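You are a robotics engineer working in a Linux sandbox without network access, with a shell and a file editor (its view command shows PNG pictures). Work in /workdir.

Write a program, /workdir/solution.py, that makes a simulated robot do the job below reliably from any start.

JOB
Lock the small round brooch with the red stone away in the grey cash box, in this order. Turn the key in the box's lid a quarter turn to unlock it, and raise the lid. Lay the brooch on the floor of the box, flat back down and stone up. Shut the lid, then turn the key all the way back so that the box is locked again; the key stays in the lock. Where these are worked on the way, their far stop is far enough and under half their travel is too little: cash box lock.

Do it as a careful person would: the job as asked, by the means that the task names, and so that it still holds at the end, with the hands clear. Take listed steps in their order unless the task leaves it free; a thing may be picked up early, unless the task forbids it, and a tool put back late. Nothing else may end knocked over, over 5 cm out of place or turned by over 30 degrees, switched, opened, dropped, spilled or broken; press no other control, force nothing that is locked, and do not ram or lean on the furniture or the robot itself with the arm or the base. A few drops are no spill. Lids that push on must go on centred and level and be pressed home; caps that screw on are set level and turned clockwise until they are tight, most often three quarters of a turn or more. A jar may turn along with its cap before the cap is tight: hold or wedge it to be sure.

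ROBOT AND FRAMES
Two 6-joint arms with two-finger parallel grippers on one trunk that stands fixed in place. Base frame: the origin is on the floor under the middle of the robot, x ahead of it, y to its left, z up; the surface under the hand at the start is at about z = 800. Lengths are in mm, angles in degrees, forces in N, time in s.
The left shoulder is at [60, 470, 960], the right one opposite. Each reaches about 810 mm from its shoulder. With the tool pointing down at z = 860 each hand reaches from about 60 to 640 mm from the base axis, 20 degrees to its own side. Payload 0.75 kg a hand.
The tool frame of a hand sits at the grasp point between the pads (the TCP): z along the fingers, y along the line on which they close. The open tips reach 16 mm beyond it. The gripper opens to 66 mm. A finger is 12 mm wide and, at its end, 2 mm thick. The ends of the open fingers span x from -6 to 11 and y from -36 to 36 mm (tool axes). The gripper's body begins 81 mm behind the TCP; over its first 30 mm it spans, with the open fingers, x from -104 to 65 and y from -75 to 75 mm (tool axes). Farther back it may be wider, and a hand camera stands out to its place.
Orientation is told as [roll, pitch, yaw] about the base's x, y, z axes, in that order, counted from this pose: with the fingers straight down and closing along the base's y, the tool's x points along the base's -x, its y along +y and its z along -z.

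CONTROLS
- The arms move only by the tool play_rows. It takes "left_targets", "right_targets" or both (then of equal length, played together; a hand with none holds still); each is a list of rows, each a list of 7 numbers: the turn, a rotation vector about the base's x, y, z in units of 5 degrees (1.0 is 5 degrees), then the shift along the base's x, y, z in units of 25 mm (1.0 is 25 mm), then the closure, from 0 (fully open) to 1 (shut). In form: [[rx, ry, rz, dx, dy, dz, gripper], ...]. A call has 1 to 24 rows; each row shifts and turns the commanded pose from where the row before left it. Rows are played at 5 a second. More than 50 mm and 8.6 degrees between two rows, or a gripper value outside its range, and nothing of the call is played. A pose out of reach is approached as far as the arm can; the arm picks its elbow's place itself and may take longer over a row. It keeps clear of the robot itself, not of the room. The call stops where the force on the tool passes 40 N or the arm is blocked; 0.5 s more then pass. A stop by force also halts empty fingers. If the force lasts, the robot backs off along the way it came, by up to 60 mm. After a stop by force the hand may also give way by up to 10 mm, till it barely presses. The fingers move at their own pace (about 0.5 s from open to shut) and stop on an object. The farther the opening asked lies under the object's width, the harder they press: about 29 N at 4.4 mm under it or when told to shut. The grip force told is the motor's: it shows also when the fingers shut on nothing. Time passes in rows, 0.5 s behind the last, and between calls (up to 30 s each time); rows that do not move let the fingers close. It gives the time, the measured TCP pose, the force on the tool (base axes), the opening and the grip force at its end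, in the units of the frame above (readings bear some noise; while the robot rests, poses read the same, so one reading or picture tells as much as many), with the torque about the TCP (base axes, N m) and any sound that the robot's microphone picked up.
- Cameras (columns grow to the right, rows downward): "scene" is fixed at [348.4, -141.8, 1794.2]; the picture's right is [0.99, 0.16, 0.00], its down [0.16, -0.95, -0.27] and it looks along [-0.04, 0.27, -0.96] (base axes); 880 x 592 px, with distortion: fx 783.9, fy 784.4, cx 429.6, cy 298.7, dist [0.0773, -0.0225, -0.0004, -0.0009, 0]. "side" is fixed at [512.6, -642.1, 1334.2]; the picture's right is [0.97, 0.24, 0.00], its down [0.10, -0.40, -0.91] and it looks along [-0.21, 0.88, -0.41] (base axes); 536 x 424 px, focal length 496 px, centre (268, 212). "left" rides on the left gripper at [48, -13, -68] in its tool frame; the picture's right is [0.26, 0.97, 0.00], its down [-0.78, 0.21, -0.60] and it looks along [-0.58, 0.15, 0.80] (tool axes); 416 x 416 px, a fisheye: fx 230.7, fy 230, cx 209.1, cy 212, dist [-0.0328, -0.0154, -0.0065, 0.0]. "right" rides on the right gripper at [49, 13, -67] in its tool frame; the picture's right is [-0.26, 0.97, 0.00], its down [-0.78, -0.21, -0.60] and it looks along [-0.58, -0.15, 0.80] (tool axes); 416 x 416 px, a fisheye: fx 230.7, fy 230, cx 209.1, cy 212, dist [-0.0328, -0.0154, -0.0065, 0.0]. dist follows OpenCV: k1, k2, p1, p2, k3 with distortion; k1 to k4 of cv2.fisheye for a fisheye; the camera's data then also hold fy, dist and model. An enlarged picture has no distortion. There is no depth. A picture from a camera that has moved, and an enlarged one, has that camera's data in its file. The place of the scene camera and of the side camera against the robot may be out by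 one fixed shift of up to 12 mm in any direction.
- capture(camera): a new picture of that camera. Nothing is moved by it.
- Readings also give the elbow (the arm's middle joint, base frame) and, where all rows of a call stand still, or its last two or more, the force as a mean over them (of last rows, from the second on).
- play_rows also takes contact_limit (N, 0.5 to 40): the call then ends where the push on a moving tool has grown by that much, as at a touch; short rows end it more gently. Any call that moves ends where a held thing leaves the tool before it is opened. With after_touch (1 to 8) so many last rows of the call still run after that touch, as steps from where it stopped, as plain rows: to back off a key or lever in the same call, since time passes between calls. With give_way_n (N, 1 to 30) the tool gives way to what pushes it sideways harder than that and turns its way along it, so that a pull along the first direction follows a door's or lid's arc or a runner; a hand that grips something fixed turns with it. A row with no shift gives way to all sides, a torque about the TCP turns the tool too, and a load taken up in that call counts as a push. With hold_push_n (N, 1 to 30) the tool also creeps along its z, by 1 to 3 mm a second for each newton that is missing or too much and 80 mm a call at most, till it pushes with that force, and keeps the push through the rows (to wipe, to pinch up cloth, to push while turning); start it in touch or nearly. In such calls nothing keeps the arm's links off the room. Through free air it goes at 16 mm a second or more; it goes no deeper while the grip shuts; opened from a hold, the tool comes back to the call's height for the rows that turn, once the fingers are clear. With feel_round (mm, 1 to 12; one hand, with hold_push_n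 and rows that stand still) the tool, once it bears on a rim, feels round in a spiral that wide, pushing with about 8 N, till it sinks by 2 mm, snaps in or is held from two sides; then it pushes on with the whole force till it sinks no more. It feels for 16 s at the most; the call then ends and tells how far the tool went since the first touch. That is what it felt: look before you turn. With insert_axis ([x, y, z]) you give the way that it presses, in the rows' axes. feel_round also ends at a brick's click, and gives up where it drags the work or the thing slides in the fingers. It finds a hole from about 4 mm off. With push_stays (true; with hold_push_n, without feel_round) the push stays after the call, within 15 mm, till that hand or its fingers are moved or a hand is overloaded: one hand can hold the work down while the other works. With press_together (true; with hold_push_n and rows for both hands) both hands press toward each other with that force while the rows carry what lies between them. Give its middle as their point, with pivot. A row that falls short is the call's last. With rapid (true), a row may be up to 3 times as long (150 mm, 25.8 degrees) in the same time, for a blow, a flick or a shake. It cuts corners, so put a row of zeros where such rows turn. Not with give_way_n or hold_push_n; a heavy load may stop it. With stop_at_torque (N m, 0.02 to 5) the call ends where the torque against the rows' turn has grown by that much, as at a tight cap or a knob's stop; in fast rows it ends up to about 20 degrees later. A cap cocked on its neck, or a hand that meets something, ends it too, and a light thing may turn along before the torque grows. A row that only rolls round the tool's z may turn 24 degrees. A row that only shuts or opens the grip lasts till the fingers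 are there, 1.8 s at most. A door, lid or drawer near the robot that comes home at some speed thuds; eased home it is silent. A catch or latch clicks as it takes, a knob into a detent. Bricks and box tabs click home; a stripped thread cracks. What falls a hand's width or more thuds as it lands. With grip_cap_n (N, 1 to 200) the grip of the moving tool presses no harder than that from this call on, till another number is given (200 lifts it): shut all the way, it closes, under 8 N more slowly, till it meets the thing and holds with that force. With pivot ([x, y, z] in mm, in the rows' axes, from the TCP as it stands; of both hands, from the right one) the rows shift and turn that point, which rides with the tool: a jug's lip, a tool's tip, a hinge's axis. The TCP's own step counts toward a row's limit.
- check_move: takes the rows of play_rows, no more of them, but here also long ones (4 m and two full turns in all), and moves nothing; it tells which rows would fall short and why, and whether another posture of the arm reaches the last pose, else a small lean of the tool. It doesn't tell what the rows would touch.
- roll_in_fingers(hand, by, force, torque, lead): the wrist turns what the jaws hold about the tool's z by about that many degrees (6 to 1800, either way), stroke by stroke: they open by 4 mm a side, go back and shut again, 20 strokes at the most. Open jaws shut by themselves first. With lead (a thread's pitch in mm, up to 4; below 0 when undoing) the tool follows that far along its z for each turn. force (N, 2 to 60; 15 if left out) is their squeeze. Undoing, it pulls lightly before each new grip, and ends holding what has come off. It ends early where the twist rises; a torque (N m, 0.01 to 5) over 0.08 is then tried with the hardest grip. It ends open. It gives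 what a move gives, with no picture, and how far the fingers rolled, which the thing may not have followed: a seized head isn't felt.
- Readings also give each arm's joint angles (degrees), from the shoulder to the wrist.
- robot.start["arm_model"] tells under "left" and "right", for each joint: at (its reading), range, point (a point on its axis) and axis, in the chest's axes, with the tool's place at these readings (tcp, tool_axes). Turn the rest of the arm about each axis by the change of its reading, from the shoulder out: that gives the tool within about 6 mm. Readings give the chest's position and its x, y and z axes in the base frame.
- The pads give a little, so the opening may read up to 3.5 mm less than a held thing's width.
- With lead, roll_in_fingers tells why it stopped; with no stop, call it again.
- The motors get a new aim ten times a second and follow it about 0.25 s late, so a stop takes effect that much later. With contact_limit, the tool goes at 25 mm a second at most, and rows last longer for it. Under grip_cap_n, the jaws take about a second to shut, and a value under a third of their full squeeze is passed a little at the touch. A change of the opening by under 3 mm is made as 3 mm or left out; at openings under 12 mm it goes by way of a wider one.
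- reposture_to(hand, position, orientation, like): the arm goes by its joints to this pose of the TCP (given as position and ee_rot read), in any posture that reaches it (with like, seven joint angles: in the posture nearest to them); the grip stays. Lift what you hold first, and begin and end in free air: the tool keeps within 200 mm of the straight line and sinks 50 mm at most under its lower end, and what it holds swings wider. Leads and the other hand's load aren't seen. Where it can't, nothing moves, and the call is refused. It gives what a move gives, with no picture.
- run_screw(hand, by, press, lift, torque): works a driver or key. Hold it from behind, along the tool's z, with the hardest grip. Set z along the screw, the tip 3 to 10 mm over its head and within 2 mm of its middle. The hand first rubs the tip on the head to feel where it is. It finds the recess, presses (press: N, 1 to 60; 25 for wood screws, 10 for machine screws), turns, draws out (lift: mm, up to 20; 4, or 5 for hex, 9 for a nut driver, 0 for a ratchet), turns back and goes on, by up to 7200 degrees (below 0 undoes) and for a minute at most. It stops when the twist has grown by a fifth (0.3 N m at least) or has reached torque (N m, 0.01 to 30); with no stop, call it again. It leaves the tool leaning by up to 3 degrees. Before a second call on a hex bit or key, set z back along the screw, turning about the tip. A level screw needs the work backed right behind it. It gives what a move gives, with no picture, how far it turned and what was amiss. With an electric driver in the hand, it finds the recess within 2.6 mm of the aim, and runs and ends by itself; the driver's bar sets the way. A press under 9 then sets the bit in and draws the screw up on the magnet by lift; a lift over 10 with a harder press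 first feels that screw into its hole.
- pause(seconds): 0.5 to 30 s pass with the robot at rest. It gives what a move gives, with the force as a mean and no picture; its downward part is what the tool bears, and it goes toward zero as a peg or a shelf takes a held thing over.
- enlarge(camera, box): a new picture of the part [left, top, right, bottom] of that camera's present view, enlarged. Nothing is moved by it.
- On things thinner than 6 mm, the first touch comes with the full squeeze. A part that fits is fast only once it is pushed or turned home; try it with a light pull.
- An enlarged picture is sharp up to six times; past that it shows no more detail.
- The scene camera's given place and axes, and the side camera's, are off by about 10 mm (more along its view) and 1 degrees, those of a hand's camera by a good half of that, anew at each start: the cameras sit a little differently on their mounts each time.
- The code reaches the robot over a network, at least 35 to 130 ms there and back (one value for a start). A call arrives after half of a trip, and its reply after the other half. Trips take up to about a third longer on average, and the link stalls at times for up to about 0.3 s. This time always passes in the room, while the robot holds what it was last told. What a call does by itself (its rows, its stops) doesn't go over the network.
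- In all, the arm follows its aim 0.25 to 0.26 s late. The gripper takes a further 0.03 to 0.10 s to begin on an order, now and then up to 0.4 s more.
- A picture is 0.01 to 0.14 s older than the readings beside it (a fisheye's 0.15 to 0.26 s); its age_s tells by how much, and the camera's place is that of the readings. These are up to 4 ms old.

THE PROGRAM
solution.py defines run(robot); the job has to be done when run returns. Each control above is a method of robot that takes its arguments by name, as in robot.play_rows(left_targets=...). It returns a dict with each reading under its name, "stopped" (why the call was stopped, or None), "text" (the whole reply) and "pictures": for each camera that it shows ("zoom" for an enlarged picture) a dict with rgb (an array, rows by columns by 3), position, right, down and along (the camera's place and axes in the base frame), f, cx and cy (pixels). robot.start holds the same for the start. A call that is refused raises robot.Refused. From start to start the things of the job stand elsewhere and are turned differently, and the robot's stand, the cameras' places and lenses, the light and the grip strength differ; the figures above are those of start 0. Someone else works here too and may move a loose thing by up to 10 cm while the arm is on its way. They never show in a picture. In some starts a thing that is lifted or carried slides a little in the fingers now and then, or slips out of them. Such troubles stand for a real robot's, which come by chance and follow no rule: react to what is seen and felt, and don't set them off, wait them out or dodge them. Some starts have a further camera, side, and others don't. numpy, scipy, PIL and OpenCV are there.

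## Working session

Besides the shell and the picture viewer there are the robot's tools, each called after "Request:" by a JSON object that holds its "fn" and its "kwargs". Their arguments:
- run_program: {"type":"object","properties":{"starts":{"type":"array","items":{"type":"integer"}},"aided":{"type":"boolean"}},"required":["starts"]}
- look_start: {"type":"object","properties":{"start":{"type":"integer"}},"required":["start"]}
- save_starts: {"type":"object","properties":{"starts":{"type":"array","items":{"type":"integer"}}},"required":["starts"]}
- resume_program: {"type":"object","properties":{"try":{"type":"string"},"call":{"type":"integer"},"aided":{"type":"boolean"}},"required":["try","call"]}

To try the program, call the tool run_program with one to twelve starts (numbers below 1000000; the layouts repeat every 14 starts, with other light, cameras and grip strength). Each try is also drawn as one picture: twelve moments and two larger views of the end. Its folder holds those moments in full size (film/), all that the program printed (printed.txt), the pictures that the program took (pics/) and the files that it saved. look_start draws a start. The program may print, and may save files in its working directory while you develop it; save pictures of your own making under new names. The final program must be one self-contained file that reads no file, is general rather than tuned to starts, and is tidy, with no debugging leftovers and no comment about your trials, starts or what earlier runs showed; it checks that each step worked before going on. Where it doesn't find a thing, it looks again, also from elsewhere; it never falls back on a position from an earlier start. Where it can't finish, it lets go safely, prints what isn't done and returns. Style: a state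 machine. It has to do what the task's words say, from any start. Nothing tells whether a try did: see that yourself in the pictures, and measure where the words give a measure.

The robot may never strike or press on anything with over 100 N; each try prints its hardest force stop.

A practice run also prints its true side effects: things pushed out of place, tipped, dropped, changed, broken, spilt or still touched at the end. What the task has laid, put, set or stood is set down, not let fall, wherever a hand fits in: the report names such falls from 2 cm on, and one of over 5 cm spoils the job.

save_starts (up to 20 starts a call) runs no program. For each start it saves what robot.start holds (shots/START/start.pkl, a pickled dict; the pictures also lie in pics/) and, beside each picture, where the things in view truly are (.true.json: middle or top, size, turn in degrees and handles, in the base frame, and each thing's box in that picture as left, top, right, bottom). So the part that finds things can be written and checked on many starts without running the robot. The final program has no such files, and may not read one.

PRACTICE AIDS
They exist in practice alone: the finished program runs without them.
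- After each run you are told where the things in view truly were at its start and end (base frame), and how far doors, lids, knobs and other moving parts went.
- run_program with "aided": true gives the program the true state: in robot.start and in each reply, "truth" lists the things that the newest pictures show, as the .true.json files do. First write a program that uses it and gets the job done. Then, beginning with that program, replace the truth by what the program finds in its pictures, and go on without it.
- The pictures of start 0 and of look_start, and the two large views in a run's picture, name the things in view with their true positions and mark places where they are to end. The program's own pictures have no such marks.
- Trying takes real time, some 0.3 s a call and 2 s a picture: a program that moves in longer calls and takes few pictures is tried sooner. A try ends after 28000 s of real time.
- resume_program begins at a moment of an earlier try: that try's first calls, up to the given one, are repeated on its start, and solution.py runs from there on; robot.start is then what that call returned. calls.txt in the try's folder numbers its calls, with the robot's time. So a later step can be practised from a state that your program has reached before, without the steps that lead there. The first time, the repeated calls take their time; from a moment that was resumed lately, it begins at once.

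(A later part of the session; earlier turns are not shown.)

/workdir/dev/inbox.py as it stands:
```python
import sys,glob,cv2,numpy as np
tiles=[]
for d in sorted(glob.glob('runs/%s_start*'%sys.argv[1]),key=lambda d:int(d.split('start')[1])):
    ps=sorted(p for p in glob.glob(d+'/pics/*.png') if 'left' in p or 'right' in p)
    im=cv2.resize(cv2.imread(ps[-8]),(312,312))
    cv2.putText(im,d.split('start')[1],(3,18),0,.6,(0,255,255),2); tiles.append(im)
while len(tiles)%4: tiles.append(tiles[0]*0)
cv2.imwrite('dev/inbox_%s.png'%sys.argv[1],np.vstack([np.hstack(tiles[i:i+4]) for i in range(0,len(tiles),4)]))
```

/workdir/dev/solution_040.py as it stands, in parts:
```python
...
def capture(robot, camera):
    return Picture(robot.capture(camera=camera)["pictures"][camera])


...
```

View /workdir/dev/inbox_040.png

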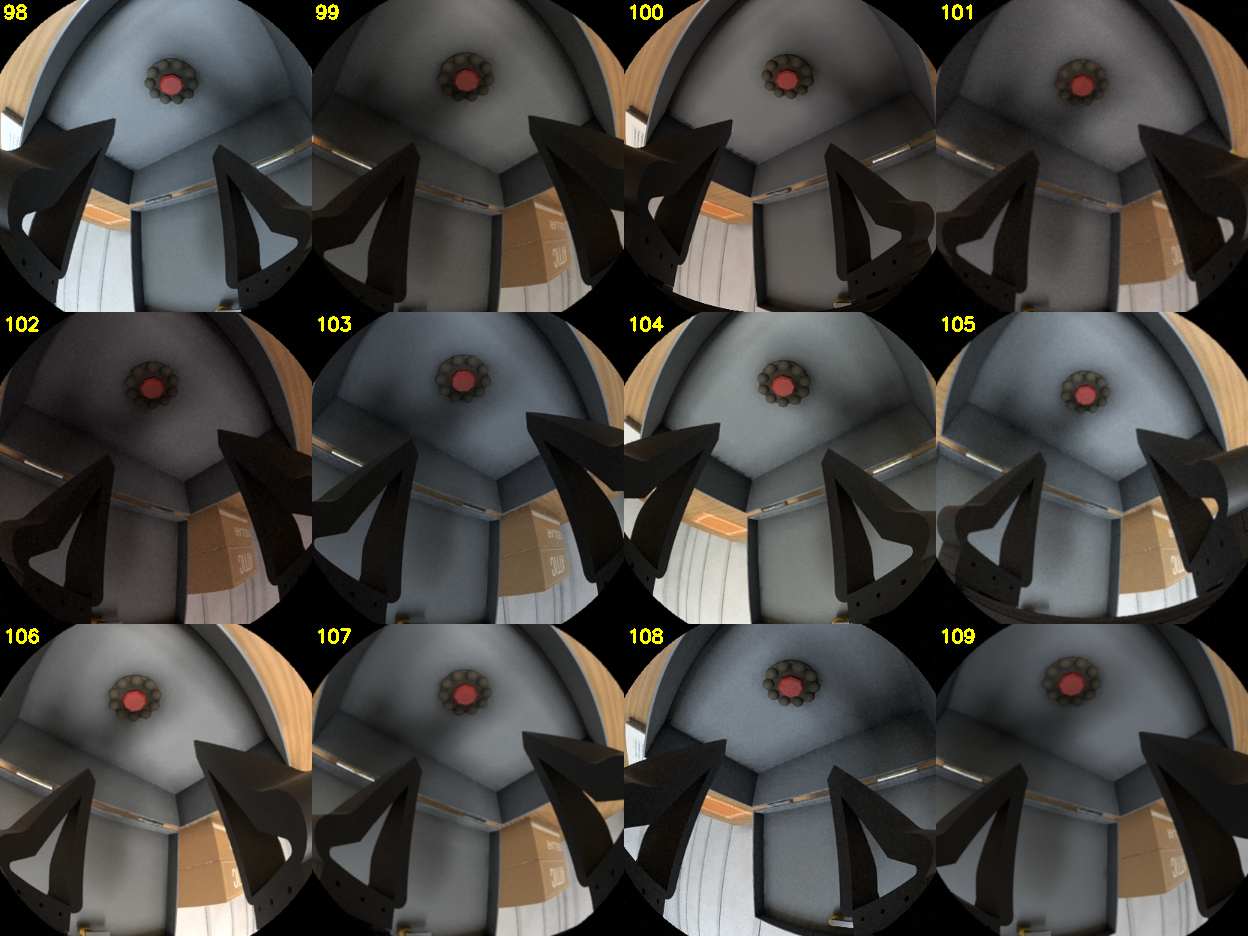

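Request:
{"fn": "run_program", "kwargs": {"starts": [110,111,1012,2027,3141,4258,5375,6480,7597,8714,9831,10948]}}

```text
start 110: the program ran to its end; ended at 203 s after 124 calls; force stops 0; side effects: none; picture: runs/041_start110/film.png
truly, at the start (base frame, mm): cash box lock middle [495.0, 55.0, 877.0], turned to -0.0 degrees (shut 0.0, open 90.0); cash box lid middle [548.0, 55.0, 878.0], turned to -0.0 degrees (shut 0.0, open 100.0); brooch middle [402.0, -19.0, 806.0], turned 148.0 degrees; cash box key middle [495.0, 55.0, 901.0], turned 90.0 degrees; moisture meter switch middle [450.0, 328.0, 833.0], slid to 0.0 (shut 0.0, open 22.0); stuffed envelope middle [450.0, -215.0, 812.0], turned -90.0 degrees; stuffed envelope middle [450.0, -215.0, 804.0], turned -90.0 degrees; moisture meter middle [469.0, 287.0, 812.0], turned -70.0 degrees; cash box middle [550.0, 55.0, 830.0], turned -90.0 degrees
truly, at the end (base frame, mm): cash box lock middle [495.0, 56.0, 877.0], turned to -0.0 degrees (shut 0.0, open 90.0); cash box lid middle [548.0, 56.0, 878.0], turned to -0.0 degrees (shut 0.0, open 100.0); brooch middle [552.0, 78.0, 810.0], turned 121.0 degrees; moisture meter switch middle [450.0, 328.0, 833.0], slid to 0.0 (shut 0.0, open 22.0); moisture meter middle [469.0, 287.0, 812.0], turned -70.0 degrees; stuffed envelope middle [450.0, -215.0, 812.0], turned -90.0 degrees; stuffed envelope middle [450.0, -215.0, 804.0], turned -90.0 degrees; stored box middle [730.0, 435.0, 950.0], turned 90.0 degrees; cash box key middle [495.0, 56.0, 901.0], turned 90.0 degrees; stored box middle [730.0, 435.0, 850.0], turned -90.0 degrees
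truly, parts that move: cash box lock turns from 0 (shut) to 90 (open) degrees: -0 at the start, -0 to 90 on the way, -0 at the end; cash box lid turns from 0 (shut) to 100 (open) degrees: -0 at the start, -0 to 100 on the way, -0 at the end; moisture meter switch slides from 0 (shut) to 22 (open) mm: 0 at the start, 0 to 0 on the way, 0 at the end
pick_brooch: stopped in row 8 (left hand): the held thing left the tool; the commanded pose is now the measured one
The brooch is locked away in the cash box.

start 111: the program ran to its end; ended at 175 s after 112 calls; force stops 0; side effects: none; picture: runs/041_start111/film.png
truly, at the start (base frame, mm): cash box lock middle [495.0, 82.0, 877.0], turned to 0.0 degrees (shut 0.0, open 90.0); cash box lid middle [548.0, 82.0, 878.0], turned to -0.0 degrees (shut 0.0, open 100.0); brooch middle [361.0, 65.0, 806.0], turned -141.0 degrees; cash box key middle [495.0, 82.0, 901.0], turned 90.0 degrees; moisture meter switch middle [450.0, 355.0, 833.0], slid to 0.0 (shut 0.0, open 22.0); stuffed envelope middle [450.0, -188.0, 812.0], turned -90.0 degrees; stuffed envelope middle [450.0, -188.0, 804.0], turned -90.0 degrees; moisture meter middle [469.0, 314.0, 812.0], turned -70.0 degrees; cash box middle [550.0, 82.0, 830.0], turned -90.0 degrees
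truly, at the end (base frame, mm): cash box lock middle [496.0, 82.0, 877.0], turned to -0.0 degrees (shut 0.0, open 90.0); cash box lid middle [549.0, 82.0, 878.0], turned to -0.0 degrees (shut 0.0, open 100.0); brooch middle [552.0, 101.0, 810.0], turned 175.0 degrees; moisture meter switch middle [450.0, 355.0, 833.0], slid to 0.0 (shut 0.0, open 22.0); moisture meter middle [469.0, 314.0, 812.0], turned -70.0 degrees; stuffed envelope middle [450.0, -188.0, 812.0], turned -90.0 degrees; stuffed envelope middle [450.0, -188.0, 804.0], turned -90.0 degrees; cash box key middle [496.0, 82.0, 901.0], turned 90.0 degrees; stored box middle [730.0, 462.0, 950.0], turned 90.0 degrees
truly, parts that move: cash box lock turns from 0 (shut) to 90 (open) degrees: 0 at the start, 0 to 90 on the way, -0 at the end; cash box lid turns from 0 (shut) to 100 (open) degrees: -0 at the start, -0 to 100 on the way, -0 at the end; moisture meter switch slides from 0 (shut) to 22 (open) mm: 0 at the start, 0 to 0 on the way, 0 at the end
The brooch is locked away in the cash box.

start 1012: the program ran to its end; ended at 173 s after 106 calls; force stops 0; side effects: none; picture: runs/041_start1012/film.png
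truly, at the start (base frame, mm): cash box lock middle [445.0, -140.0, 877.0], turned to 0.0 degrees (shut 0.0, open 90.0); cash box lid middle [498.0, -140.0, 878.0], turned to -0.0 degrees (shut 0.0, open 100.0); brooch middle [337.0, -248.0, 806.0], turned -143.0 degrees; cash box key middle [445.0, -140.0, 901.0], turned 90.0 degrees; stuffed envelope middle [400.0, -410.0, 812.0], turned -90.0 degrees; stuffed envelope middle [400.0, -410.0, 804.0], turned -90.0 degrees; cash box middle [500.0, -140.0, 830.0], turned -90.0 degrees
truly, at the end (base frame, mm): cash box lock middle [445.0, -140.0, 877.0], turned to -0.0 degrees (shut 0.0, open 90.0); cash box lid middle [498.0, -140.0, 878.0], turned to -0.0 degrees (shut 0.0, open 100.0); brooch middle [505.0, -159.0, 810.0], turned -99.0 degrees; stuffed envelope middle [400.0, -410.0, 812.0], turned -90.0 degrees; stuffed envelope middle [400.0, -410.0, 804.0], turned -90.0 degrees; cash box key middle [445.0, -140.0, 901.0], turned 90.0 degrees; moisture meter switch middle [400.0, 133.0, 833.0], slid to 0.0 (shut 0.0, open 22.0); stored box middle [680.0, 240.0, 950.0], turned 90.0 degrees; cash box middle [500.0, -140.0, 830.0], turned -90.0 degrees; moisture meter middle [419.0, 92.0, 812.0], turned -70.0 degrees; stored box middle [680.0, 240.0, 850.0], turned -90.0 degrees; duster middle [697.0, -448.0, 801.0], its own corners [[792.0, -535.0, 801.0], [785.0, -358.0, 801.0], [608.0, -363.0, 801.0], [614.0, -540.0, 801.0]], 100% lying open
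truly, parts that move: cash box lock turns from 0 (shut) to 90 (open) degrees: 0 at the start, 0 to 90 on the way, -0 at the end; cash box lid turns from 0 (shut) to 100 (open) degrees: -0 at the start, -0 to 100 on the way, -0 at the end; moisture meter switch slides from 0 (shut) to 22 (open) mm: 0 at the start, 0 to 0 on the way, 0 at the end
The brooch is locked away in the cash box.

start 2027: the program ran to its end; ended at 211 s after 124 calls; force stops 0; side effects: none; picture: runs/041_start2027/film.png
truly, at the start (base frame, mm): cash box lock middle [477.0, -30.0, 877.0], turned to 0.0 degrees (shut 0.0, open 90.0); cash box lid middle [530.0, -30.0, 878.0], turned to -0.0 degrees (shut 0.0, open 100.0); brooch middle [322.0, -35.0, 806.0], turned -95.0 degrees; cash box key middle [477.0, -30.0, 901.0], turned 90.0 degrees; moisture meter switch middle [432.0, 243.0, 833.0], slid to 0.0 (shut 0.0, open 22.0); moisture meter middle [451.0, 202.0, 812.0], turned -70.0 degrees; stuffed envelope middle [432.0, -300.0, 812.0], turned -90.0 degrees; stuffed envelope middle [432.0, -300.0, 804.0], turned -90.0 degrees; cash box middle [532.0, -30.0, 830.0], turned -90.0 degrees
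truly, at the end (base frame, mm): cash box lock middle [478.0, -30.0, 877.0], turned to -0.0 degrees (shut 0.0, open 90.0); cash box lid middle [531.0, -30.0, 878.0], turned to -0.0 degrees (shut 0.0, open 100.0); brooch middle [530.0, -57.0, 810.0], turned 95.0 degrees; stuffed envelope middle [432.0, -300.0, 812.0], turned -90.0 degrees; stuffed envelope middle [432.0, -300.0, 804.0], turned -90.0 degrees; moisture meter switch middle [432.0, 243.0, 833.0], slid to 0.0 (shut 0.0, open 22.0); moisture meter middle [451.0, 202.0, 812.0], turned -70.0 degrees; stored box middle [712.0, 350.0, 950.0], turned 90.0 degrees; cash box key middle [478.0, -30.0, 901.0], turned 90.0 degrees; stored box middle [712.0, 350.0, 850.0], turned -90.0 degrees; duster middle [697.0, -448.0, 801.0], its own corners [[792.0, -535.0, 801.0], [785.0, -358.0, 801.0], [608.0, -363.0, 801.0], [614.0, -540.0, 801.0]], 100% lying open
truly, parts that move: cash box lock turns from 0 (shut) to 90 (open) degrees: 0 at the start, 0 to 90 on the way, -0 at the end; cash box lid turns from 0 (shut) to 100 (open) degrees: -0 at the start, -0 to 100 on the way, -0 at the end; moisture meter switch slides from 0 (shut) to 22 (open) mm: 0 at the start, 0 to 0 on the way, 0 at the end
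lay_brooch: stopped in row 9 (right hand): the held thing left the tool; the commanded pose is now the measured one
The brooch is locked away in the cash box.

start 3141: the program ran to its end; ended at 176 s after 107 calls; force stops 0; side effects: none; picture: runs/041_start3141/film.png
truly, at the start (base frame, mm): cash box lock middle [445.0, -67.0, 877.0], turned to -0.0 degrees (shut 0.0, open 90.0); cash box lid middle [498.0, -67.0, 878.0], turned to -0.0 degrees (shut 0.0, open 100.0); brooch middle [330.0, -143.0, 806.0], turned 155.0 degrees; cash box key middle [445.0, -67.0, 901.0], turned 90.0 degrees; moisture meter switch middle [400.0, 206.0, 833.0], slid to 0.0 (shut 0.0, open 22.0); moisture meter middle [419.0, 165.0, 812.0], turned -70.0 degrees; stuffed envelope middle [400.0, -337.0, 812.0], turned -90.0 degrees; stuffed envelope middle [400.0, -337.0, 804.0], turned -90.0 degrees; cash box middle [500.0, -67.0, 830.0], turned -90.0 degrees
truly, at the end (base frame, mm): cash box lock middle [445.0, -68.0, 877.0], turned to -0.0 degrees (shut 0.0, open 90.0); cash box lid middle [499.0, -67.0, 878.0], turned to -0.0 degrees (shut 0.0, open 100.0); brooch middle [500.0, -89.0, 810.0], turned -161.0 degrees; stuffed envelope middle [400.0, -337.0, 812.0], turned -90.0 degrees; stuffed envelope middle [400.0, -337.0, 804.0], turned -90.0 degrees; moisture meter switch middle [400.0, 206.0, 833.0], slid to 0.0 (shut 0.0, open 22.0); moisture meter middle [419.0, 165.0, 812.0], turned -70.0 degrees; stored box middle [680.0, 313.0, 950.0], turned 90.0 degrees; cash box key middle [445.0, -68.0, 901.0], turned 90.0 degrees; stored box middle [680.0, 313.0, 850.0], turned -90.0 degrees; cash box middle [500.0, -67.0, 830.0], turned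 -90.0 degrees
truly, parts that move: cash box lock turns from 0 (shut) to 90 (open) degrees: -0 at the start, -0 to 90 on the way, -0 at the end; cash box lid turns from 0 (shut) to 100 (open) degrees: -0 at the start, -0 to 100 on the way, -0 at the end; moisture meter switch slides from 0 (shut) to 22 (open) mm: 0 at the start, 0 to 0 on the way, 0 at the end
The brooch is locked away in the cash box.

start 4258: the program ran to its end; ended at 186 s after 108 calls; force stops 0; side effects: none; picture: runs/041_start4258/film.png
truly, at the start (base frame, mm): cash box lock middle [495.0, 72.0, 877.0], turned to -0.0 degrees (shut 0.0, open 90.0); cash box lid middle [548.0, 72.0, 878.0], turned to -0.0 degrees (shut 0.0, open 100.0); brooch middle [388.0, 10.0, 806.0], turned -134.0 degrees; cash box key middle [495.0, 72.0, 901.0], turned 90.0 degrees; stuffed envelope middle [450.0, -198.0, 812.0], turned -90.0 degrees; stuffed envelope middle [450.0, -198.0, 804.0], turned -90.0 degrees; moisture meter switch middle [450.0, 345.0, 833.0], slid to 0.0 (shut 0.0, open 22.0); moisture meter middle [469.0, 304.0, 812.0], turned -70.0 degrees; cash box middle [550.0, 72.0, 830.0], turned -90.0 degrees
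truly, at the end (base frame, mm): cash box lock middle [495.0, 72.0, 877.0], turned to -0.0 degrees (shut 0.0, open 90.0); cash box lid middle [548.0, 72.0, 878.0], turned to -0.0 degrees (shut 0.0, open 100.0); brooch middle [553.0, 94.0, 810.0], turned 177.0 degrees; moisture meter switch middle [450.0, 345.0, 833.0], slid to 0.0 (shut 0.0, open 22.0); moisture meter middle [469.0, 304.0, 812.0], turned -70.0 degrees; stuffed envelope middle [450.0, -198.0, 812.0], turned -90.0 degrees; stuffed envelope middle [450.0, -198.0, 804.0], turned -90.0 degrees; cash box key middle [495.0, 72.0, 901.0], turned 90.0 degrees; stored box middle [730.0, 452.0, 950.0], turned 90.0 degrees; stored box middle [730.0, 452.0, 850.0], turned -90.0 degrees
truly, parts that move: cash box lock turns from 0 (shut) to 90 (open) degrees: -0 at the start, -0 to 90 on the way, -0 at the end; cash box lid turns from 0 (shut) to 100 (open) degrees: -0 at the start, -0 to 100 on the way, -0 at the end; moisture meter switch slides from 0 (shut) to 22 (open) mm: 0 at the start, 0 to 0 on the way, 0 at the end
The brooch is locked away in the cash box.

start 5375: the program ran to its end; ended at 169 s after 107 calls; force stops 0; side effects: none; picture: runs/041_start5375/film.png
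truly, at the start (base frame, mm): cash box lock middle [495.0, 82.0, 877.0], turned to 0.0 degrees (shut 0.0, open 90.0); cash box lid middle [548.0, 82.0, 878.0], turned to -0.0 degrees (shut 0.0, open 100.0); brooch middle [361.0, 65.0, 806.0], turned -141.0 degrees; cash box key middle [495.0, 82.0, 901.0], turned 90.0 degrees; stuffed envelope middle [450.0, -188.0, 812.0], turned -90.0 degrees; stuffed envelope middle [450.0, -188.0, 804.0], turned -90.0 degrees; moisture meter switch middle [450.0, 355.0, 833.0], slid to 0.0 (shut 0.0, open 22.0); moisture meter middle [469.0, 314.0, 812.0], turned -70.0 degrees; cash box middle [550.0, 82.0, 830.0], turned -90.0 degrees
truly, at the end (base frame, mm): cash box lock middle [494.0, 83.0, 877.0], turned to -0.0 degrees (shut 0.0, open 90.0); cash box lid middle [547.0, 82.0, 878.0], turned to -0.0 degrees (shut 0.0, open 100.0); brooch middle [549.0, 104.0, 810.0], turned 175.0 degrees; moisture meter switch middle [450.0, 355.0, 833.0], slid to 0.0 (shut 0.0, open 22.0); moisture meter middle [469.0, 314.0, 812.0], turned -70.0 degrees; stuffed envelope middle [450.0, -188.0, 812.0], turned -90.0 degrees; stuffed envelope middle [450.0, -188.0, 804.0], turned -90.0 degrees; cash box key middle [494.0, 83.0, 901.0], turned 89.0 degrees; stored box middle [730.0, 462.0, 950.0], turned 90.0 degrees
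truly, parts that move: cash box lock turns from 0 (shut) to 90 (open) degrees: 0 at the start, 0 to 90 on the way, -0 at the end; cash box lid turns from 0 (shut) to 100 (open) degrees: -0 at the start, -0 to 100 on the way, -0 at the end; moisture meter switch slides from 0 (shut) to 22 (open) mm: 0 at the start, 0 to 0 on the way, 0 at the end
The brooch is locked away in the cash box.

start 6480: the program ran to its end; ended at 178 s after 112 calls; force stops 0; side effects: none; picture: runs/041_start6480/film.png
truly, at the start (base frame, mm): cash box lock middle [495.0, 55.0, 877.0], turned to -0.0 degrees (shut 0.0, open 90.0); cash box lid middle [548.0, 55.0, 878.0], turned to -0.0 degrees (shut 0.0, open 100.0); brooch middle [402.0, -19.0, 806.0], turned 148.0 degrees; cash box key middle [495.0, 55.0, 901.0], turned 90.0 degrees; moisture meter switch middle [450.0, 328.0, 833.0], slid to 0.0 (shut 0.0, open 22.0); moisture meter middle [469.0, 287.0, 812.0], turned -70.0 degrees; stuffed envelope middle [450.0, -215.0, 812.0], turned -90.0 degrees; stuffed envelope middle [450.0, -215.0, 804.0], turned -90.0 degrees; cash box middle [550.0, 55.0, 830.0], turned -90.0 degrees
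truly, at the end (base frame, mm): cash box lock middle [497.0, 55.0, 877.0], turned to -0.0 degrees (shut 0.0, open 90.0); cash box lid middle [550.0, 55.0, 878.0], turned to -0.0 degrees (shut 0.0, open 100.0); brooch middle [547.0, 77.0, 810.0], turned 127.0 degrees; moisture meter switch middle [450.0, 328.0, 833.0], slid to 0.0 (shut 0.0, open 22.0); moisture meter middle [469.0, 287.0, 812.0], turned -70.0 degrees; stuffed envelope middle [450.0, -215.0, 812.0], turned -90.0 degrees; stuffed envelope middle [450.0, -215.0, 804.0], turned -90.0 degrees; stored box middle [730.0, 435.0, 950.0], turned 90.0 degrees; cash box key middle [497.0, 55.0, 901.0], turned 90.0 degrees; stored box middle [730.0, 435.0, 850.0], turned -90.0 degrees
truly, parts that move: cash box lock turns from 0 (shut) to 90 (open) degrees: -0 at the start, -0 to 90 on the way, -0 at the end; cash box lid turns from 0 (shut) to 100 (open) degrees: -0 at the start, -0 to 100 on the way, -0 at the end; moisture meter switch slides from 0 (shut) to 22 (open) mm: 0 at the start, 0 to 0 on the way, 0 at the end
The brooch is locked away in the cash box.

start 7597: the program ran to its end; ended at 175 s after 112 calls; force stops 0; side effects: none; picture: runs/041_start7597/film.png
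truly, at the start (base frame, mm): cash box lock middle [445.0, -115.0, 877.0], turned to 0.0 degrees (shut 0.0, open 90.0); cash box lid middle [498.0, -115.0, 878.0], turned to -0.0 degrees (shut 0.0, open 100.0); brooch middle [359.0, -101.0, 806.0], turned 93.0 degrees; cash box key middle [445.0, -115.0, 901.0], turned 90.0 degrees; stuffed envelope middle [400.0, -385.0, 812.0], turned -90.0 degrees; stuffed envelope middle [400.0, -385.0, 804.0], turned -90.0 degrees; cash box middle [500.0, -115.0, 830.0], turned -90.0 degrees
truly, at the end (base frame, mm): cash box lock middle [445.0, -116.0, 877.0], turned to -0.0 degrees (shut 0.0, open 90.0); cash box lid middle [499.0, -115.0, 878.0], turned to -0.0 degrees (shut 0.0, open 100.0); brooch middle [499.0, -141.0, 810.0], turned 133.0 degrees; stuffed envelope middle [400.0, -385.0, 812.0], turned -90.0 degrees; stuffed envelope middle [400.0, -385.0, 804.0], turned -90.0 degrees; cash box key middle [445.0, -116.0, 901.0], turned 90.0 degrees; moisture meter switch middle [400.0, 158.0, 833.0], slid to 0.0 (shut 0.0, open 22.0); stored box middle [680.0, 265.0, 950.0], turned 90.0 degrees; moisture meter middle [419.0, 117.0, 812.0], turned -70.0 degrees; cash box middle [500.0, -115.0, 830.0], turned -90.0 degrees; stored box middle [680.0, 265.0, 850.0], turned -90.0 degrees; duster middle [697.0, -398.0, 801.0], its own corners [[792.0, -485.0, 801.0], [785.0, -308.0, 801.0], [608.0, -313.0, 801.0], [614.0, -490.0, 801.0]], 100% lying open
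truly, parts that move: cash box lock turns from 0 (shut) to 90 (open) degrees: 0 at the start, 0 to 90 on the way, -0 at the end; cash box lid turns from 0 (shut) to 100 (open) degrees: -0 at the start, -0 to 100 on the way, -0 at the end; moisture meter switch slides from 0 (shut) to 22 (open) mm: 0 at the start, 0 to 0 on the way, 0 at the end
The brooch is locked away in the cash box.

start 8714: the program ran to its end; ended at 161 s after 101 calls; force stops 0; side effects: none; picture: runs/041_start8714/film.png
truly, at the start (base frame, mm): cash box lock middle [445.0, 105.0, 877.0], turned to -0.0 degrees (shut 0.0, open 90.0); cash box lid middle [498.0, 105.0, 878.0], turned to -0.0 degrees (shut 0.0, open 100.0); brooch middle [362.0, 140.0, 806.0], turned -38.0 degrees; cash box key middle [445.0, 105.0, 901.0], turned 90.0 degrees; moisture meter switch middle [400.0, 378.0, 833.0], slid to 0.0 (shut 0.0, open 22.0); moisture meter middle [419.0, 337.0, 812.0], turned -70.0 degrees; cash box middle [500.0, 105.0, 830.0], turned -90.0 degrees
truly, at the end (base frame, mm): cash box lock middle [445.0, 105.0, 877.0], turned to -0.0 degrees (shut 0.0, open 90.0); cash box lid middle [498.0, 105.0, 878.0], turned to -0.0 degrees (shut 0.0, open 100.0); brooch middle [499.0, 127.0, 810.0], turned -81.0 degrees; moisture meter switch middle [400.0, 378.0, 833.0], slid to 0.0 (shut 0.0, open 22.0); moisture meter middle [419.0, 337.0, 812.0], turned -70.0 degrees; cash box key middle [445.0, 105.0, 901.0], turned 90.0 degrees; stuffed envelope middle [400.0, -165.0, 812.0], turned -90.0 degrees; stuffed envelope middle [400.0, -165.0, 804.0], turned -90.0 degrees; stored box middle [680.0, 485.0, 950.0], turned 90.0 degrees; stored box middle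 [680.0, 485.0, 850.0], turned -90.0 degrees; cash box middle [500.0, 105.0, 830.0], turned -90.0 degrees
truly, parts that move: cash box lock turns from 0 (shut) to 90 (open) degrees: -0 at the start, -0 to 90 on the way, -0 at the end; cash box lid turns from 0 (shut) to 100 (open) degrees: -0 at the start, -0 to 100 on the way, -0 at the end; moisture meter switch slides from 0 (shut) to 22 (open) mm: 0 at the start, 0 to 0 on the way, 0 at the end
The brooch is locked away in the cash box.

start 9831: the program ran to its end; ended at 200 s after 121 calls; force stops 0; side effects: none; picture: runs/041_start9831/film.png
truly, at the start (base frame, mm): cash box lock middle [445.0, -38.0, 877.0], turned to -0.0 degrees (shut 0.0, open 90.0); cash box lid middle [498.0, -38.0, 878.0], turned to -0.0 degrees (shut 0.0, open 100.0); brooch middle [300.0, -54.0, 806.0], turned 72.0 degrees; cash box key middle [445.0, -38.0, 901.0], turned 90.0 degrees; stuffed envelope middle [400.0, -308.0, 812.0], turned -90.0 degrees; stuffed envelope middle [400.0, -308.0, 804.0], turned -90.0 degrees; moisture meter switch middle [400.0, 235.0, 833.0], slid to 0.0 (shut 0.0, open 22.0); moisture meter middle [419.0, 194.0, 812.0], turned -70.0 degrees; cash box middle [500.0, -38.0, 830.0], turned -90.0 degrees
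truly, at the end (base frame, mm): cash box lock middle [445.0, -38.0, 877.0], turned to -0.0 degrees (shut 0.0, open 90.0); cash box lid middle [498.0, -38.0, 878.0], turned to -0.0 degrees (shut 0.0, open 100.0); brooch middle [500.0, -60.0, 810.0], turned 121.0 degrees; stuffed envelope middle [400.0, -308.0, 812.0], turned -90.0 degrees; stuffed envelope middle [400.0, -308.0, 804.0], turned -90.0 degrees; moisture meter switch middle [400.0, 235.0, 833.0], slid to 0.0 (shut 0.0, open 22.0); moisture meter middle [419.0, 194.0, 812.0], turned -70.0 degrees; stored box middle [680.0, 342.0, 950.0], turned 90.0 degrees; stored box middle [680.0, 342.0, 850.0], turned -90.0 degrees; cash box key middle [445.0, -38.0, 901.0], turned 90.0 degrees; duster middle [697.0, -398.0, 801.0], its own corners [[792.0, -485.0, 801.0], [785.0, -308.0, 801.0], [608.0, -313.0, 801.0], [614.0, -490.0, 801.0]], 100% lying open
truly, parts that move: cash box lock turns from 0 (shut) to 90 (open) degrees: -0 at the start, -0 to 90 on the way, -0 at the end; cash box lid turns from 0 (shut) to 100 (open) degrees: -0 at the start, -0 to 100 on the way, -0 at the end; moisture meter switch slides from 0 (shut) to 22 (open) mm: 0 at the start, 0 to 0 on the way, 0 at the end
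The brooch is locked away in the cash box.

start 10948: the program ran to its end; ended at 166 s after 102 calls; force stops 0; side effects: none; picture: runs/041_start10948/film.png
truly, at the start (base frame, mm): cash box lock middle [445.0, 53.0, 877.0], turned to -0.0 degrees (shut 0.0, open 90.0); cash box lid middle [498.0, 53.0, 878.0], turned to -0.0 degrees (shut 0.0, open 100.0); brooch middle [339.0, 138.0, 806.0], turned 132.0 degrees; cash box key middle [445.0, 53.0, 901.0], turned 90.0 degrees; moisture meter switch middle [400.0, 326.0, 833.0], slid to 0.0 (shut 0.0, open 22.0); moisture meter middle [419.0, 285.0, 812.0], turned -70.0 degrees; stuffed envelope middle [400.0, -217.0, 812.0], turned -90.0 degrees; stuffed envelope middle [400.0, -217.0, 804.0], turned -90.0 degrees; cash box middle [500.0, 53.0, 830.0], turned -90.0 degrees
truly, at the end (base frame, mm): cash box lock middle [447.0, 53.0, 877.0], turned to -0.0 degrees (shut 0.0, open 90.0); cash box lid middle [500.0, 53.0, 878.0], turned to -0.0 degrees (shut 0.0, open 100.0); brooch middle [502.0, 75.0, 810.0], turned 88.0 degrees; moisture meter switch middle [400.0, 326.0, 833.0], slid to 0.0 (shut 0.0, open 22.0); moisture meter middle [419.0, 285.0, 812.0], turned -70.0 degrees; stuffed envelope middle [400.0, -217.0, 812.0], turned -90.0 degrees; stuffed envelope middle [400.0, -217.0, 804.0], turned -90.0 degrees; stored box middle [680.0, 433.0, 950.0], turned 90.0 degrees; cash box key middle [447.0, 53.0, 901.0], turned 90.0 degrees; stored box middle [680.0, 433.0, 850.0], turned -90.0 degrees
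truly, parts that move: cash box lock turns from 0 (shut) to 90 (open) degrees: -0 at the start, -0 to 90 on the way, -0 at the end; cash box lid turns from 0 (shut) to 100 (open) degrees: -0 at the start, -0 to 100 on the way, -0 at the end; moisture meter switch slides from 0 (shut) to 22 (open) mm: 0 at the start, 0 to 0 on the way, 0 at the end
The brooch is locked away in the cash box.
```

```bash
cd /workdir && python3 dev/inbox.py 041 && python3 - <<'E'
import glob,cv2,numpy as np
rows=[]
for s in (110,2027,9831):
    ps=sorted(p for p in glob.glob('runs/041_start%d/pics/*.png'%s) if ('left' in p or 'right' in p) and '000_' not in p)[9:-7]
    print(s,[p.split('/')[-1] for p in ps])
    t=[]
    for p in ps[:7]:
        im=cv2.resize(cv2.imread(p),(250,250)); cv2.putText(im,'%d/%s'%(s,p.split('/')[-1][:3]),(3,16),0,.5,(0,255,255),2); t.append(im)
    while len(t)<7: t.append(t[0]*0)
    rows.append(np.hstack(t))
cv2.imwrite('dev/slips_041.png',np.vstack(rows))
E
sed -n 55,95p runs/041_start2027/calls.txt | tr '\n' ';'
```

```text
110 ['060_left.png', '063_left.png', '078_left.png', '080_left.png', '084_left.png', '094_left.png', '104_left.png']
2027 ['060_right.png', '064_right.png', '079_right.png', '082_right.png', '085_right.png', '096_right.png', '106_right.png']
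9831 ['063_right.png', '067_right.png', '069_right.png', '074_right.png', '084_right.png', '095_right.png', '098_right.png']
55 91.8 s play_rows;56 94.5 s play_rows;57 96.8 s play_rows;58 99.9 s play_rows;59 101.5 s play_rows;60 103.6 s play_rows;61 105.7 s play_rows;62 106.5 s reposture_to;63 106.7 s capture;64 109.2 s play_rows;65 109.3 s capture;66 112.5 s play_rows;67 114.2 s play_rows;68 114.3 s capture;69 116.5 s play_rows;70 117.6 s play_rows;71 118.6 s play_rows;72 119.7 s play_rows;73 120.7 s play_rows;74 123.2 s play_rows;75 125.4 s play_rows;76 128.1 s play_rows;77 128.2 s capture;78 130.4 s play_rows;79 132.1 s play_rows;80 133.2 s play_rows;81 134.8 s play_rows;82 136.3 s play_rows;83 137.7 s play_rows;84 138.9 s play_rows;85 139.2 s capture;86 144.2 s play_rows;87 144.3 s capture;88 146.8 s play_rows;89 148.2 s play_rows;90 153.1 s play_rows;91 158.8 s play_rows;92 158.9 s capture;93 161.4 s play_rows;94 161.5 s capture;95 165.4 s play_rows;
```

View /workdir/dev/slips_041.png

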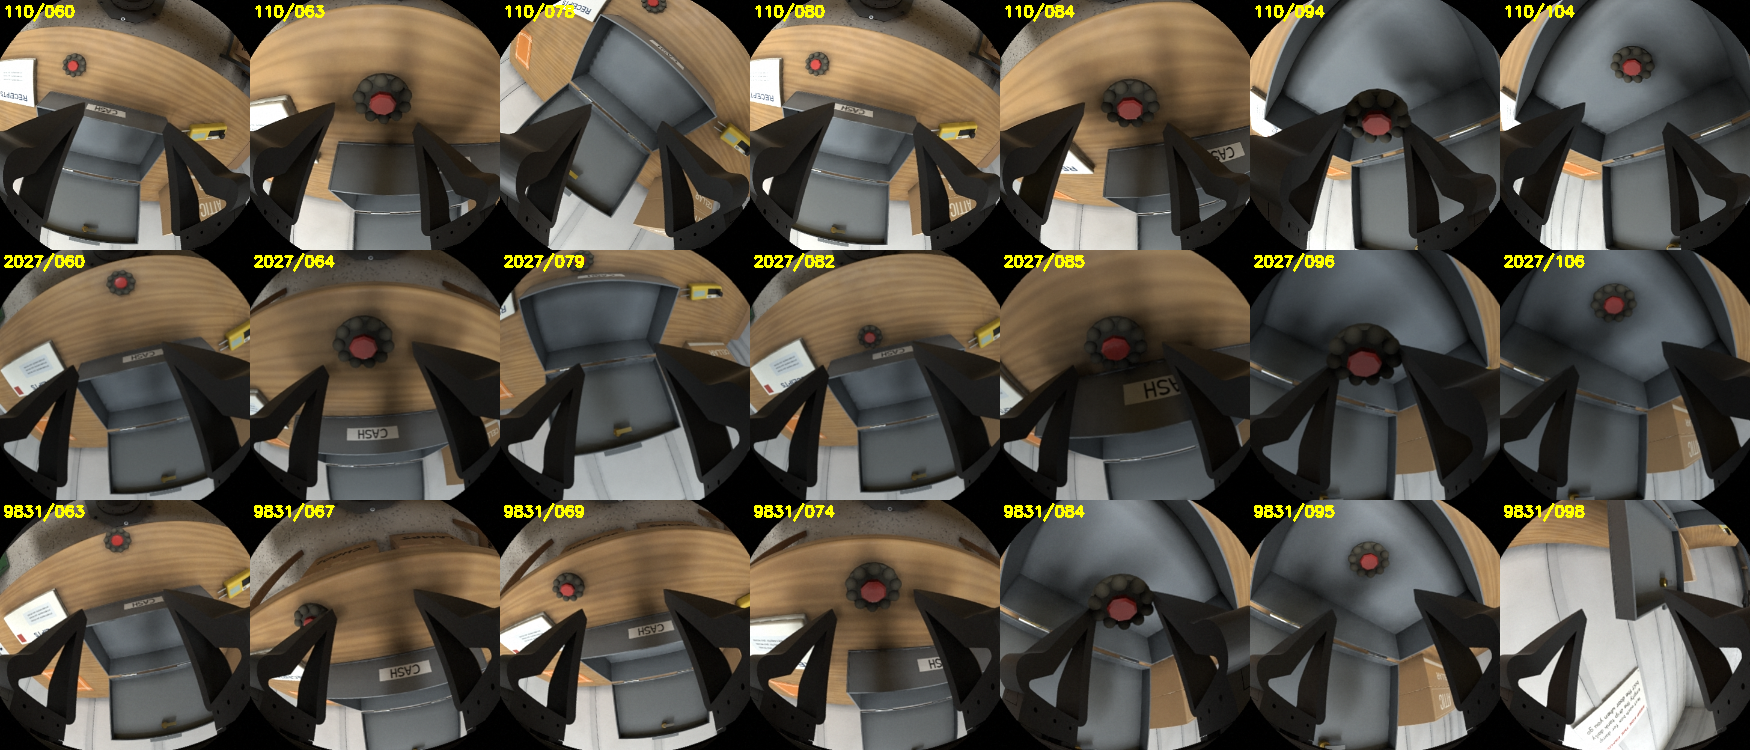

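View /workdir/dev/inbox_041.png

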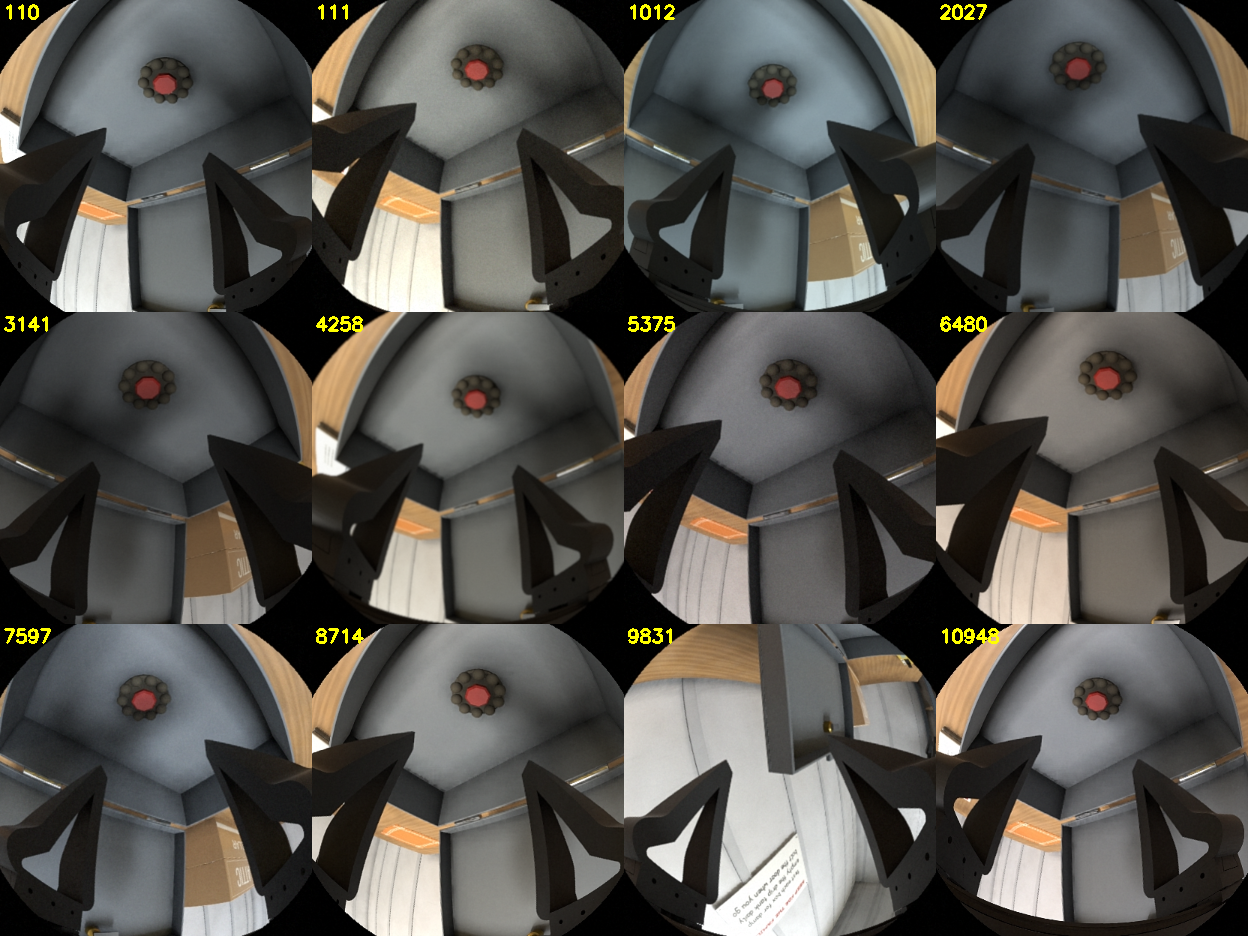

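```bash
cd /workdir && cp solution.py /tmp/solution_keep.py && cmp solution.py dev/solution_040.py && cat > solution.py <<'E'
def run(robot):
    s = robot.start
    print({k: s[k] for k in ("clock", "right_position", "right_ee_rot", "right_opening", "right_joint angles", "right_wrist_force")}, s.get("stopped"), s.get("heard"))
    r = robot.capture(camera="right")
    print([(t["name"], t.get("centre")) for t in r["truth"] if t["name"] in ("brooch", "cash box")])
E
```

```text
(no output)
```

Request:
{"fn": "resume_program", "kwargs": {"try": "041_start2027", "call": 60, "aided": true}}

```text
start 2027: the program ran to its end; ended at 104 s after 1 calls; force stops 0; side effects: cash key was pushed out of place; brooch was dropped, not set down; brooch was let fall 8 cm into its place; picture: runs/042_start2027/film.png
truly, at the start (base frame, mm): cash box lock middle [477.0, -30.0, 877.0], turned to 0.0 degrees (shut 0.0, open 90.0); cash box lid middle [530.0, -30.0, 878.0], turned to -0.0 degrees (shut 0.0, open 100.0); brooch middle [322.0, -35.0, 806.0], turned -95.0 degrees; cash box key middle [477.0, -30.0, 901.0], turned 90.0 degrees; moisture meter switch middle [432.0, 243.0, 833.0], slid to 0.0 (shut 0.0, open 22.0); moisture meter middle [451.0, 202.0, 812.0], turned -70.0 degrees; stuffed envelope middle [432.0, -300.0, 812.0], turned -90.0 degrees; stuffed envelope middle [432.0, -300.0, 804.0], turned -90.0 degrees; cash box middle [532.0, -30.0, 830.0], turned -90.0 degrees
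truly, at the end (base frame, mm): cash box lock middle [661.0, -30.0, 998.0], turned to 90.0 degrees (shut 0.0, open 90.0); cash box lid middle [652.0, -30.0, 946.0], turned to 100.0 degrees (shut 0.0, open 100.0); brooch middle [420.0, -63.0, 806.0], turned 37.0 degrees; cash box top [533.0, -30.0, 804.0], turned -90.0 degrees; cash box middle [533.0, -30.0, 830.0], turned -90.0 degrees; moisture meter middle [451.0, 202.0, 812.0], turned -70.0 degrees; moisture meter switch middle [432.0, 243.0, 833.0], slid to 0.0 (shut 0.0, open 22.0); stuffed envelope middle [432.0, -300.0, 812.0], turned -90.0 degrees; stuffed envelope middle [432.0, -300.0, 804.0], turned -90.0 degrees; cash box key middle [684.0, -30.0, 994.0], turned -180.0 degrees; stored box middle [712.0, 350.0, 950.0], turned 90.0 degrees; stored box middle [712.0, 350.0, 850.0], turned -90.0 degrees
truly, parts that move: cash box lock turns from 0 (shut) to 90 (open) degrees: 0 at the start, 0 to 90 on the way, 90 at the end; cash box lid turns from 0 (shut) to 100 (open) degrees: -0 at the start, -0 to 100 on the way, 100 at the end; moisture meter switch slides from 0 (shut) to 22 (open) mm: 0 at the start, 0 to 0 on the way, 0 at the end
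{'clock': 103.6, 'right_position': [321.5, -28.0, 909.3], 'right_ee_rot': [3.9, -19.4, 10.6], 'right_opening': 50.0, 'right_joint angles': [64.5, 25.2, 0.0, 86.0, -16.1, 55.0, 60.9], 'right_wrist_force': [7.7, 15.0, -3.2]} None None
[('brooch', [420.0, -63.0, 806.0]), ('cash box', [533.0, -30.0, 830.0])]
```

Request:
{"fn": "resume_program", "kwargs": {"try": "041_start2027", "call": 61, "aided": true}}

```text
start 2027: the program ran to its end; ended at 106 s after 1 calls; force stops 0; side effects: cash key was pushed out of place; brooch was dropped, not set down; brooch was let fall 8 cm into its place; picture: runs/043_start2027/film.png
truly, at the start (base frame, mm): cash box lock middle [477.0, -30.0, 877.0], turned to 0.0 degrees (shut 0.0, open 90.0); cash box lid middle [530.0, -30.0, 878.0], turned to -0.0 degrees (shut 0.0, open 100.0); brooch middle [322.0, -35.0, 806.0], turned -95.0 degrees; cash box key middle [477.0, -30.0, 901.0], turned 90.0 degrees; moisture meter switch middle [432.0, 243.0, 833.0], slid to 0.0 (shut 0.0, open 22.0); moisture meter middle [451.0, 202.0, 812.0], turned -70.0 degrees; stuffed envelope middle [432.0, -300.0, 812.0], turned -90.0 degrees; stuffed envelope middle [432.0, -300.0, 804.0], turned -90.0 degrees; cash box middle [532.0, -30.0, 830.0], turned -90.0 degrees
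truly, at the end (base frame, mm): cash box lock middle [661.0, -30.0, 998.0], turned to 90.0 degrees (shut 0.0, open 90.0); cash box lid middle [652.0, -30.0, 946.0], turned to 100.0 degrees (shut 0.0, open 100.0); brooch middle [420.0, -63.0, 806.0], turned 37.0 degrees; cash box top [533.0, -30.0, 804.0], turned -90.0 degrees; cash box middle [533.0, -30.0, 830.0], turned -90.0 degrees; moisture meter switch middle [432.0, 243.0, 833.0], slid to 0.0 (shut 0.0, open 22.0); stuffed envelope middle [432.0, -300.0, 812.0], turned -90.0 degrees; stuffed envelope middle [432.0, -300.0, 804.0], turned -90.0 degrees; moisture meter middle [451.0, 202.0, 812.0], turned -70.0 degrees; stored box middle [712.0, 350.0, 950.0], turned 90.0 degrees; stored box middle [712.0, 350.0, 850.0], turned -90.0 degrees
truly, parts that move: cash box lock turns from 0 (shut) to 90 (open) degrees: 0 at the start, 0 to 90 on the way, 90 at the end; cash box lid turns from 0 (shut) to 100 (open) degrees: -0 at the start, -0 to 100 on the way, 100 at the end; moisture meter switch slides from 0 (shut) to 22 (open) mm: 0 at the start, 0 to 0 on the way, 0 at the end
{'clock': 105.7, 'right_position': [461.9, -45.8, 1010.7], 'right_ee_rot': [16.5, -24.8, 12.3], 'right_opening': 50.0, 'right_joint angles': [46.4, 26.3, 0.0, 67.1, 0.7, 57.2, 30.1], 'right_wrist_force': [-16.3, -15.2, -5.5]} None None
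[('brooch', [420.0, -63.0, 806.0]), ('cash box', None), ('cash box', [533.0, -30.0, 830.0])]
```

```bash
cd /workdir && cp dev/solution_040.py solution.py
```

```text
(no output)
```

```bash
cd /workdir && cat > solution.py <<'E'
def run(robot):
    s = robot.start
    print({k: s[k] for k in ("clock", "right_position", "right_ee_rot", "right_opening", "right_joint angles", "right_wrist_force")}, s.get("stopped"), s.get("heard"))
    r = robot.capture(camera="right")
    print([(t["name"], t.get("centre")) for t in r["truth"] if t["name"] in ("brooch", "cash box")])
E
```

```text
(no output)
```

Request:
{"fn": "resume_program", "kwargs": {"try": "041_start2027", "call": 57, "aided": true}}

```text
start 2027: the program ran to its end; ended at 97 s after 1 calls; force stops 0; side effects: cash key was pushed out of place; brooch is still touched; brooch doesn't lie flat; picture: runs/044_start2027/film.png
truly, at the start (base frame, mm): cash box lock middle [477.0, -30.0, 877.0], turned to 0.0 degrees (shut 0.0, open 90.0); cash box lid middle [530.0, -30.0, 878.0], turned to -0.0 degrees (shut 0.0, open 100.0); brooch middle [322.0, -35.0, 806.0], turned -95.0 degrees; cash box key middle [477.0, -30.0, 901.0], turned 90.0 degrees; moisture meter switch middle [432.0, 243.0, 833.0], slid to 0.0 (shut 0.0, open 22.0); moisture meter middle [451.0, 202.0, 812.0], turned -70.0 degrees; stuffed envelope middle [432.0, -300.0, 812.0], turned -90.0 degrees; stuffed envelope middle [432.0, -300.0, 804.0], turned -90.0 degrees; cash box middle [532.0, -30.0, 830.0], turned -90.0 degrees
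truly, at the end (base frame, mm): cash box lock middle [661.0, -30.0, 998.0], turned to 90.0 degrees (shut 0.0, open 90.0); cash box lid middle [652.0, -30.0, 946.0], turned to 100.0 degrees (shut 0.0, open 100.0); brooch middle [320.0, -36.0, 886.0], turned -95.0 degrees; cash box top [533.0, -30.0, 804.0], turned -90.0 degrees; cash box middle [533.0, -30.0, 830.0], turned -90.0 degrees; moisture meter middle [451.0, 202.0, 812.0], turned -70.0 degrees; stuffed envelope middle [432.0, -300.0, 812.0], turned -90.0 degrees; stuffed envelope middle [432.0, -300.0, 804.0], turned -90.0 degrees; moisture meter switch middle [432.0, 243.0, 833.0], slid to 0.0 (shut 0.0, open 22.0); cash box key middle [684.0, -30.0, 994.0], turned -180.0 degrees; stored box middle [712.0, 350.0, 950.0], turned 90.0 degrees; stored box middle [712.0, 350.0, 850.0], turned -90.0 degrees
truly, parts that move: cash box lock turns from 0 (shut) to 90 (open) degrees: 0 at the start, 0 to 90 on the way, 90 at the end; cash box lid turns from 0 (shut) to 100 (open) degrees: -0 at the start, -0 to 100 on the way, 100 at the end; moisture meter switch slides from 0 (shut) to 22 (open) mm: 0 at the start, 0 to 0 on the way, 0 at the end
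{'clock': 96.8, 'right_position': [316.8, -32.7, 897.5], 'right_ee_rot': [3.9, -17.7, 10.6], 'right_opening': 41.6, 'right_joint angles': [64.2, 25.4, 0.0, 87.7, -14.6, 53.9, 60.3], 'right_wrist_force': [0.3, -0.6, -8.9]} None None
[('brooch', [320.0, -36.0, 886.0]), ('cash box', [533.0, -30.0, 830.0])]
```

Request:
{"fn": "resume_program", "kwargs": {"try": "041_start2027", "call": 58, "aided": true}}

```text
start 2027: the program ran to its end; ended at 100 s after 1 calls; force stops 0; side effects: cash key was pushed out of place; brooch was dropped, not set down; brooch was let fall 8 cm into its place; picture: runs/045_start2027/film.png
truly, at the start (base frame, mm): cash box lock middle [477.0, -30.0, 877.0], turned to 0.0 degrees (shut 0.0, open 90.0); cash box lid middle [530.0, -30.0, 878.0], turned to -0.0 degrees (shut 0.0, open 100.0); brooch middle [322.0, -35.0, 806.0], turned -95.0 degrees; cash box key middle [477.0, -30.0, 901.0], turned 90.0 degrees; moisture meter switch middle [432.0, 243.0, 833.0], slid to 0.0 (shut 0.0, open 22.0); moisture meter middle [451.0, 202.0, 812.0], turned -70.0 degrees; stuffed envelope middle [432.0, -300.0, 812.0], turned -90.0 degrees; stuffed envelope middle [432.0, -300.0, 804.0], turned -90.0 degrees; cash box middle [532.0, -30.0, 830.0], turned -90.0 degrees
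truly, at the end (base frame, mm): cash box lock middle [661.0, -30.0, 998.0], turned to 90.0 degrees (shut 0.0, open 90.0); cash box lid middle [652.0, -30.0, 946.0], turned to 100.0 degrees (shut 0.0, open 100.0); brooch middle [420.0, -63.0, 806.0], turned 37.0 degrees; cash box top [533.0, -30.0, 804.0], turned -90.0 degrees; cash box middle [533.0, -30.0, 830.0], turned -90.0 degrees; stuffed envelope middle [432.0, -300.0, 812.0], turned -90.0 degrees; stuffed envelope middle [432.0, -300.0, 804.0], turned -90.0 degrees; moisture meter middle [451.0, 202.0, 812.0], turned -70.0 degrees; moisture meter switch middle [432.0, 243.0, 833.0], slid to 0.0 (shut 0.0, open 22.0); stored box middle [712.0, 350.0, 950.0], turned 90.0 degrees; stored box middle [712.0, 350.0, 850.0], turned -90.0 degrees
truly, parts that move: cash box lock turns from 0 (shut) to 90 (open) degrees: 0 at the start, 0 to 90 on the way, 90 at the end; cash box lid turns from 0 (shut) to 100 (open) degrees: -0 at the start, -0 to 100 on the way, 100 at the end; moisture meter switch slides from 0 (shut) to 22 (open) mm: 0 at the start, 0 to 0 on the way, 0 at the end
{'clock': 99.9, 'right_position': [465.6, -44.4, 903.3], 'right_ee_rot': [3.9, -22.8, 39.3], 'right_opening': 0.0, 'right_joint angles': [46.0, 35.2, 0.0, 71.1, 1.6, 50.7, 5.1], 'right_wrist_force': [-7.2, -7.3, -1.8]} stopped in row 9 (right hand): the held thing left the tool; the commanded pose is now the measured one None
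[('brooch', [420.0, -63.0, 806.0]), ('cash box', None), ('cash box', [533.0, -30.0, 830.0])]
```

```bash
cd /workdir && cp dev/solution_040.py solution.py
```

```text
(no output)
```

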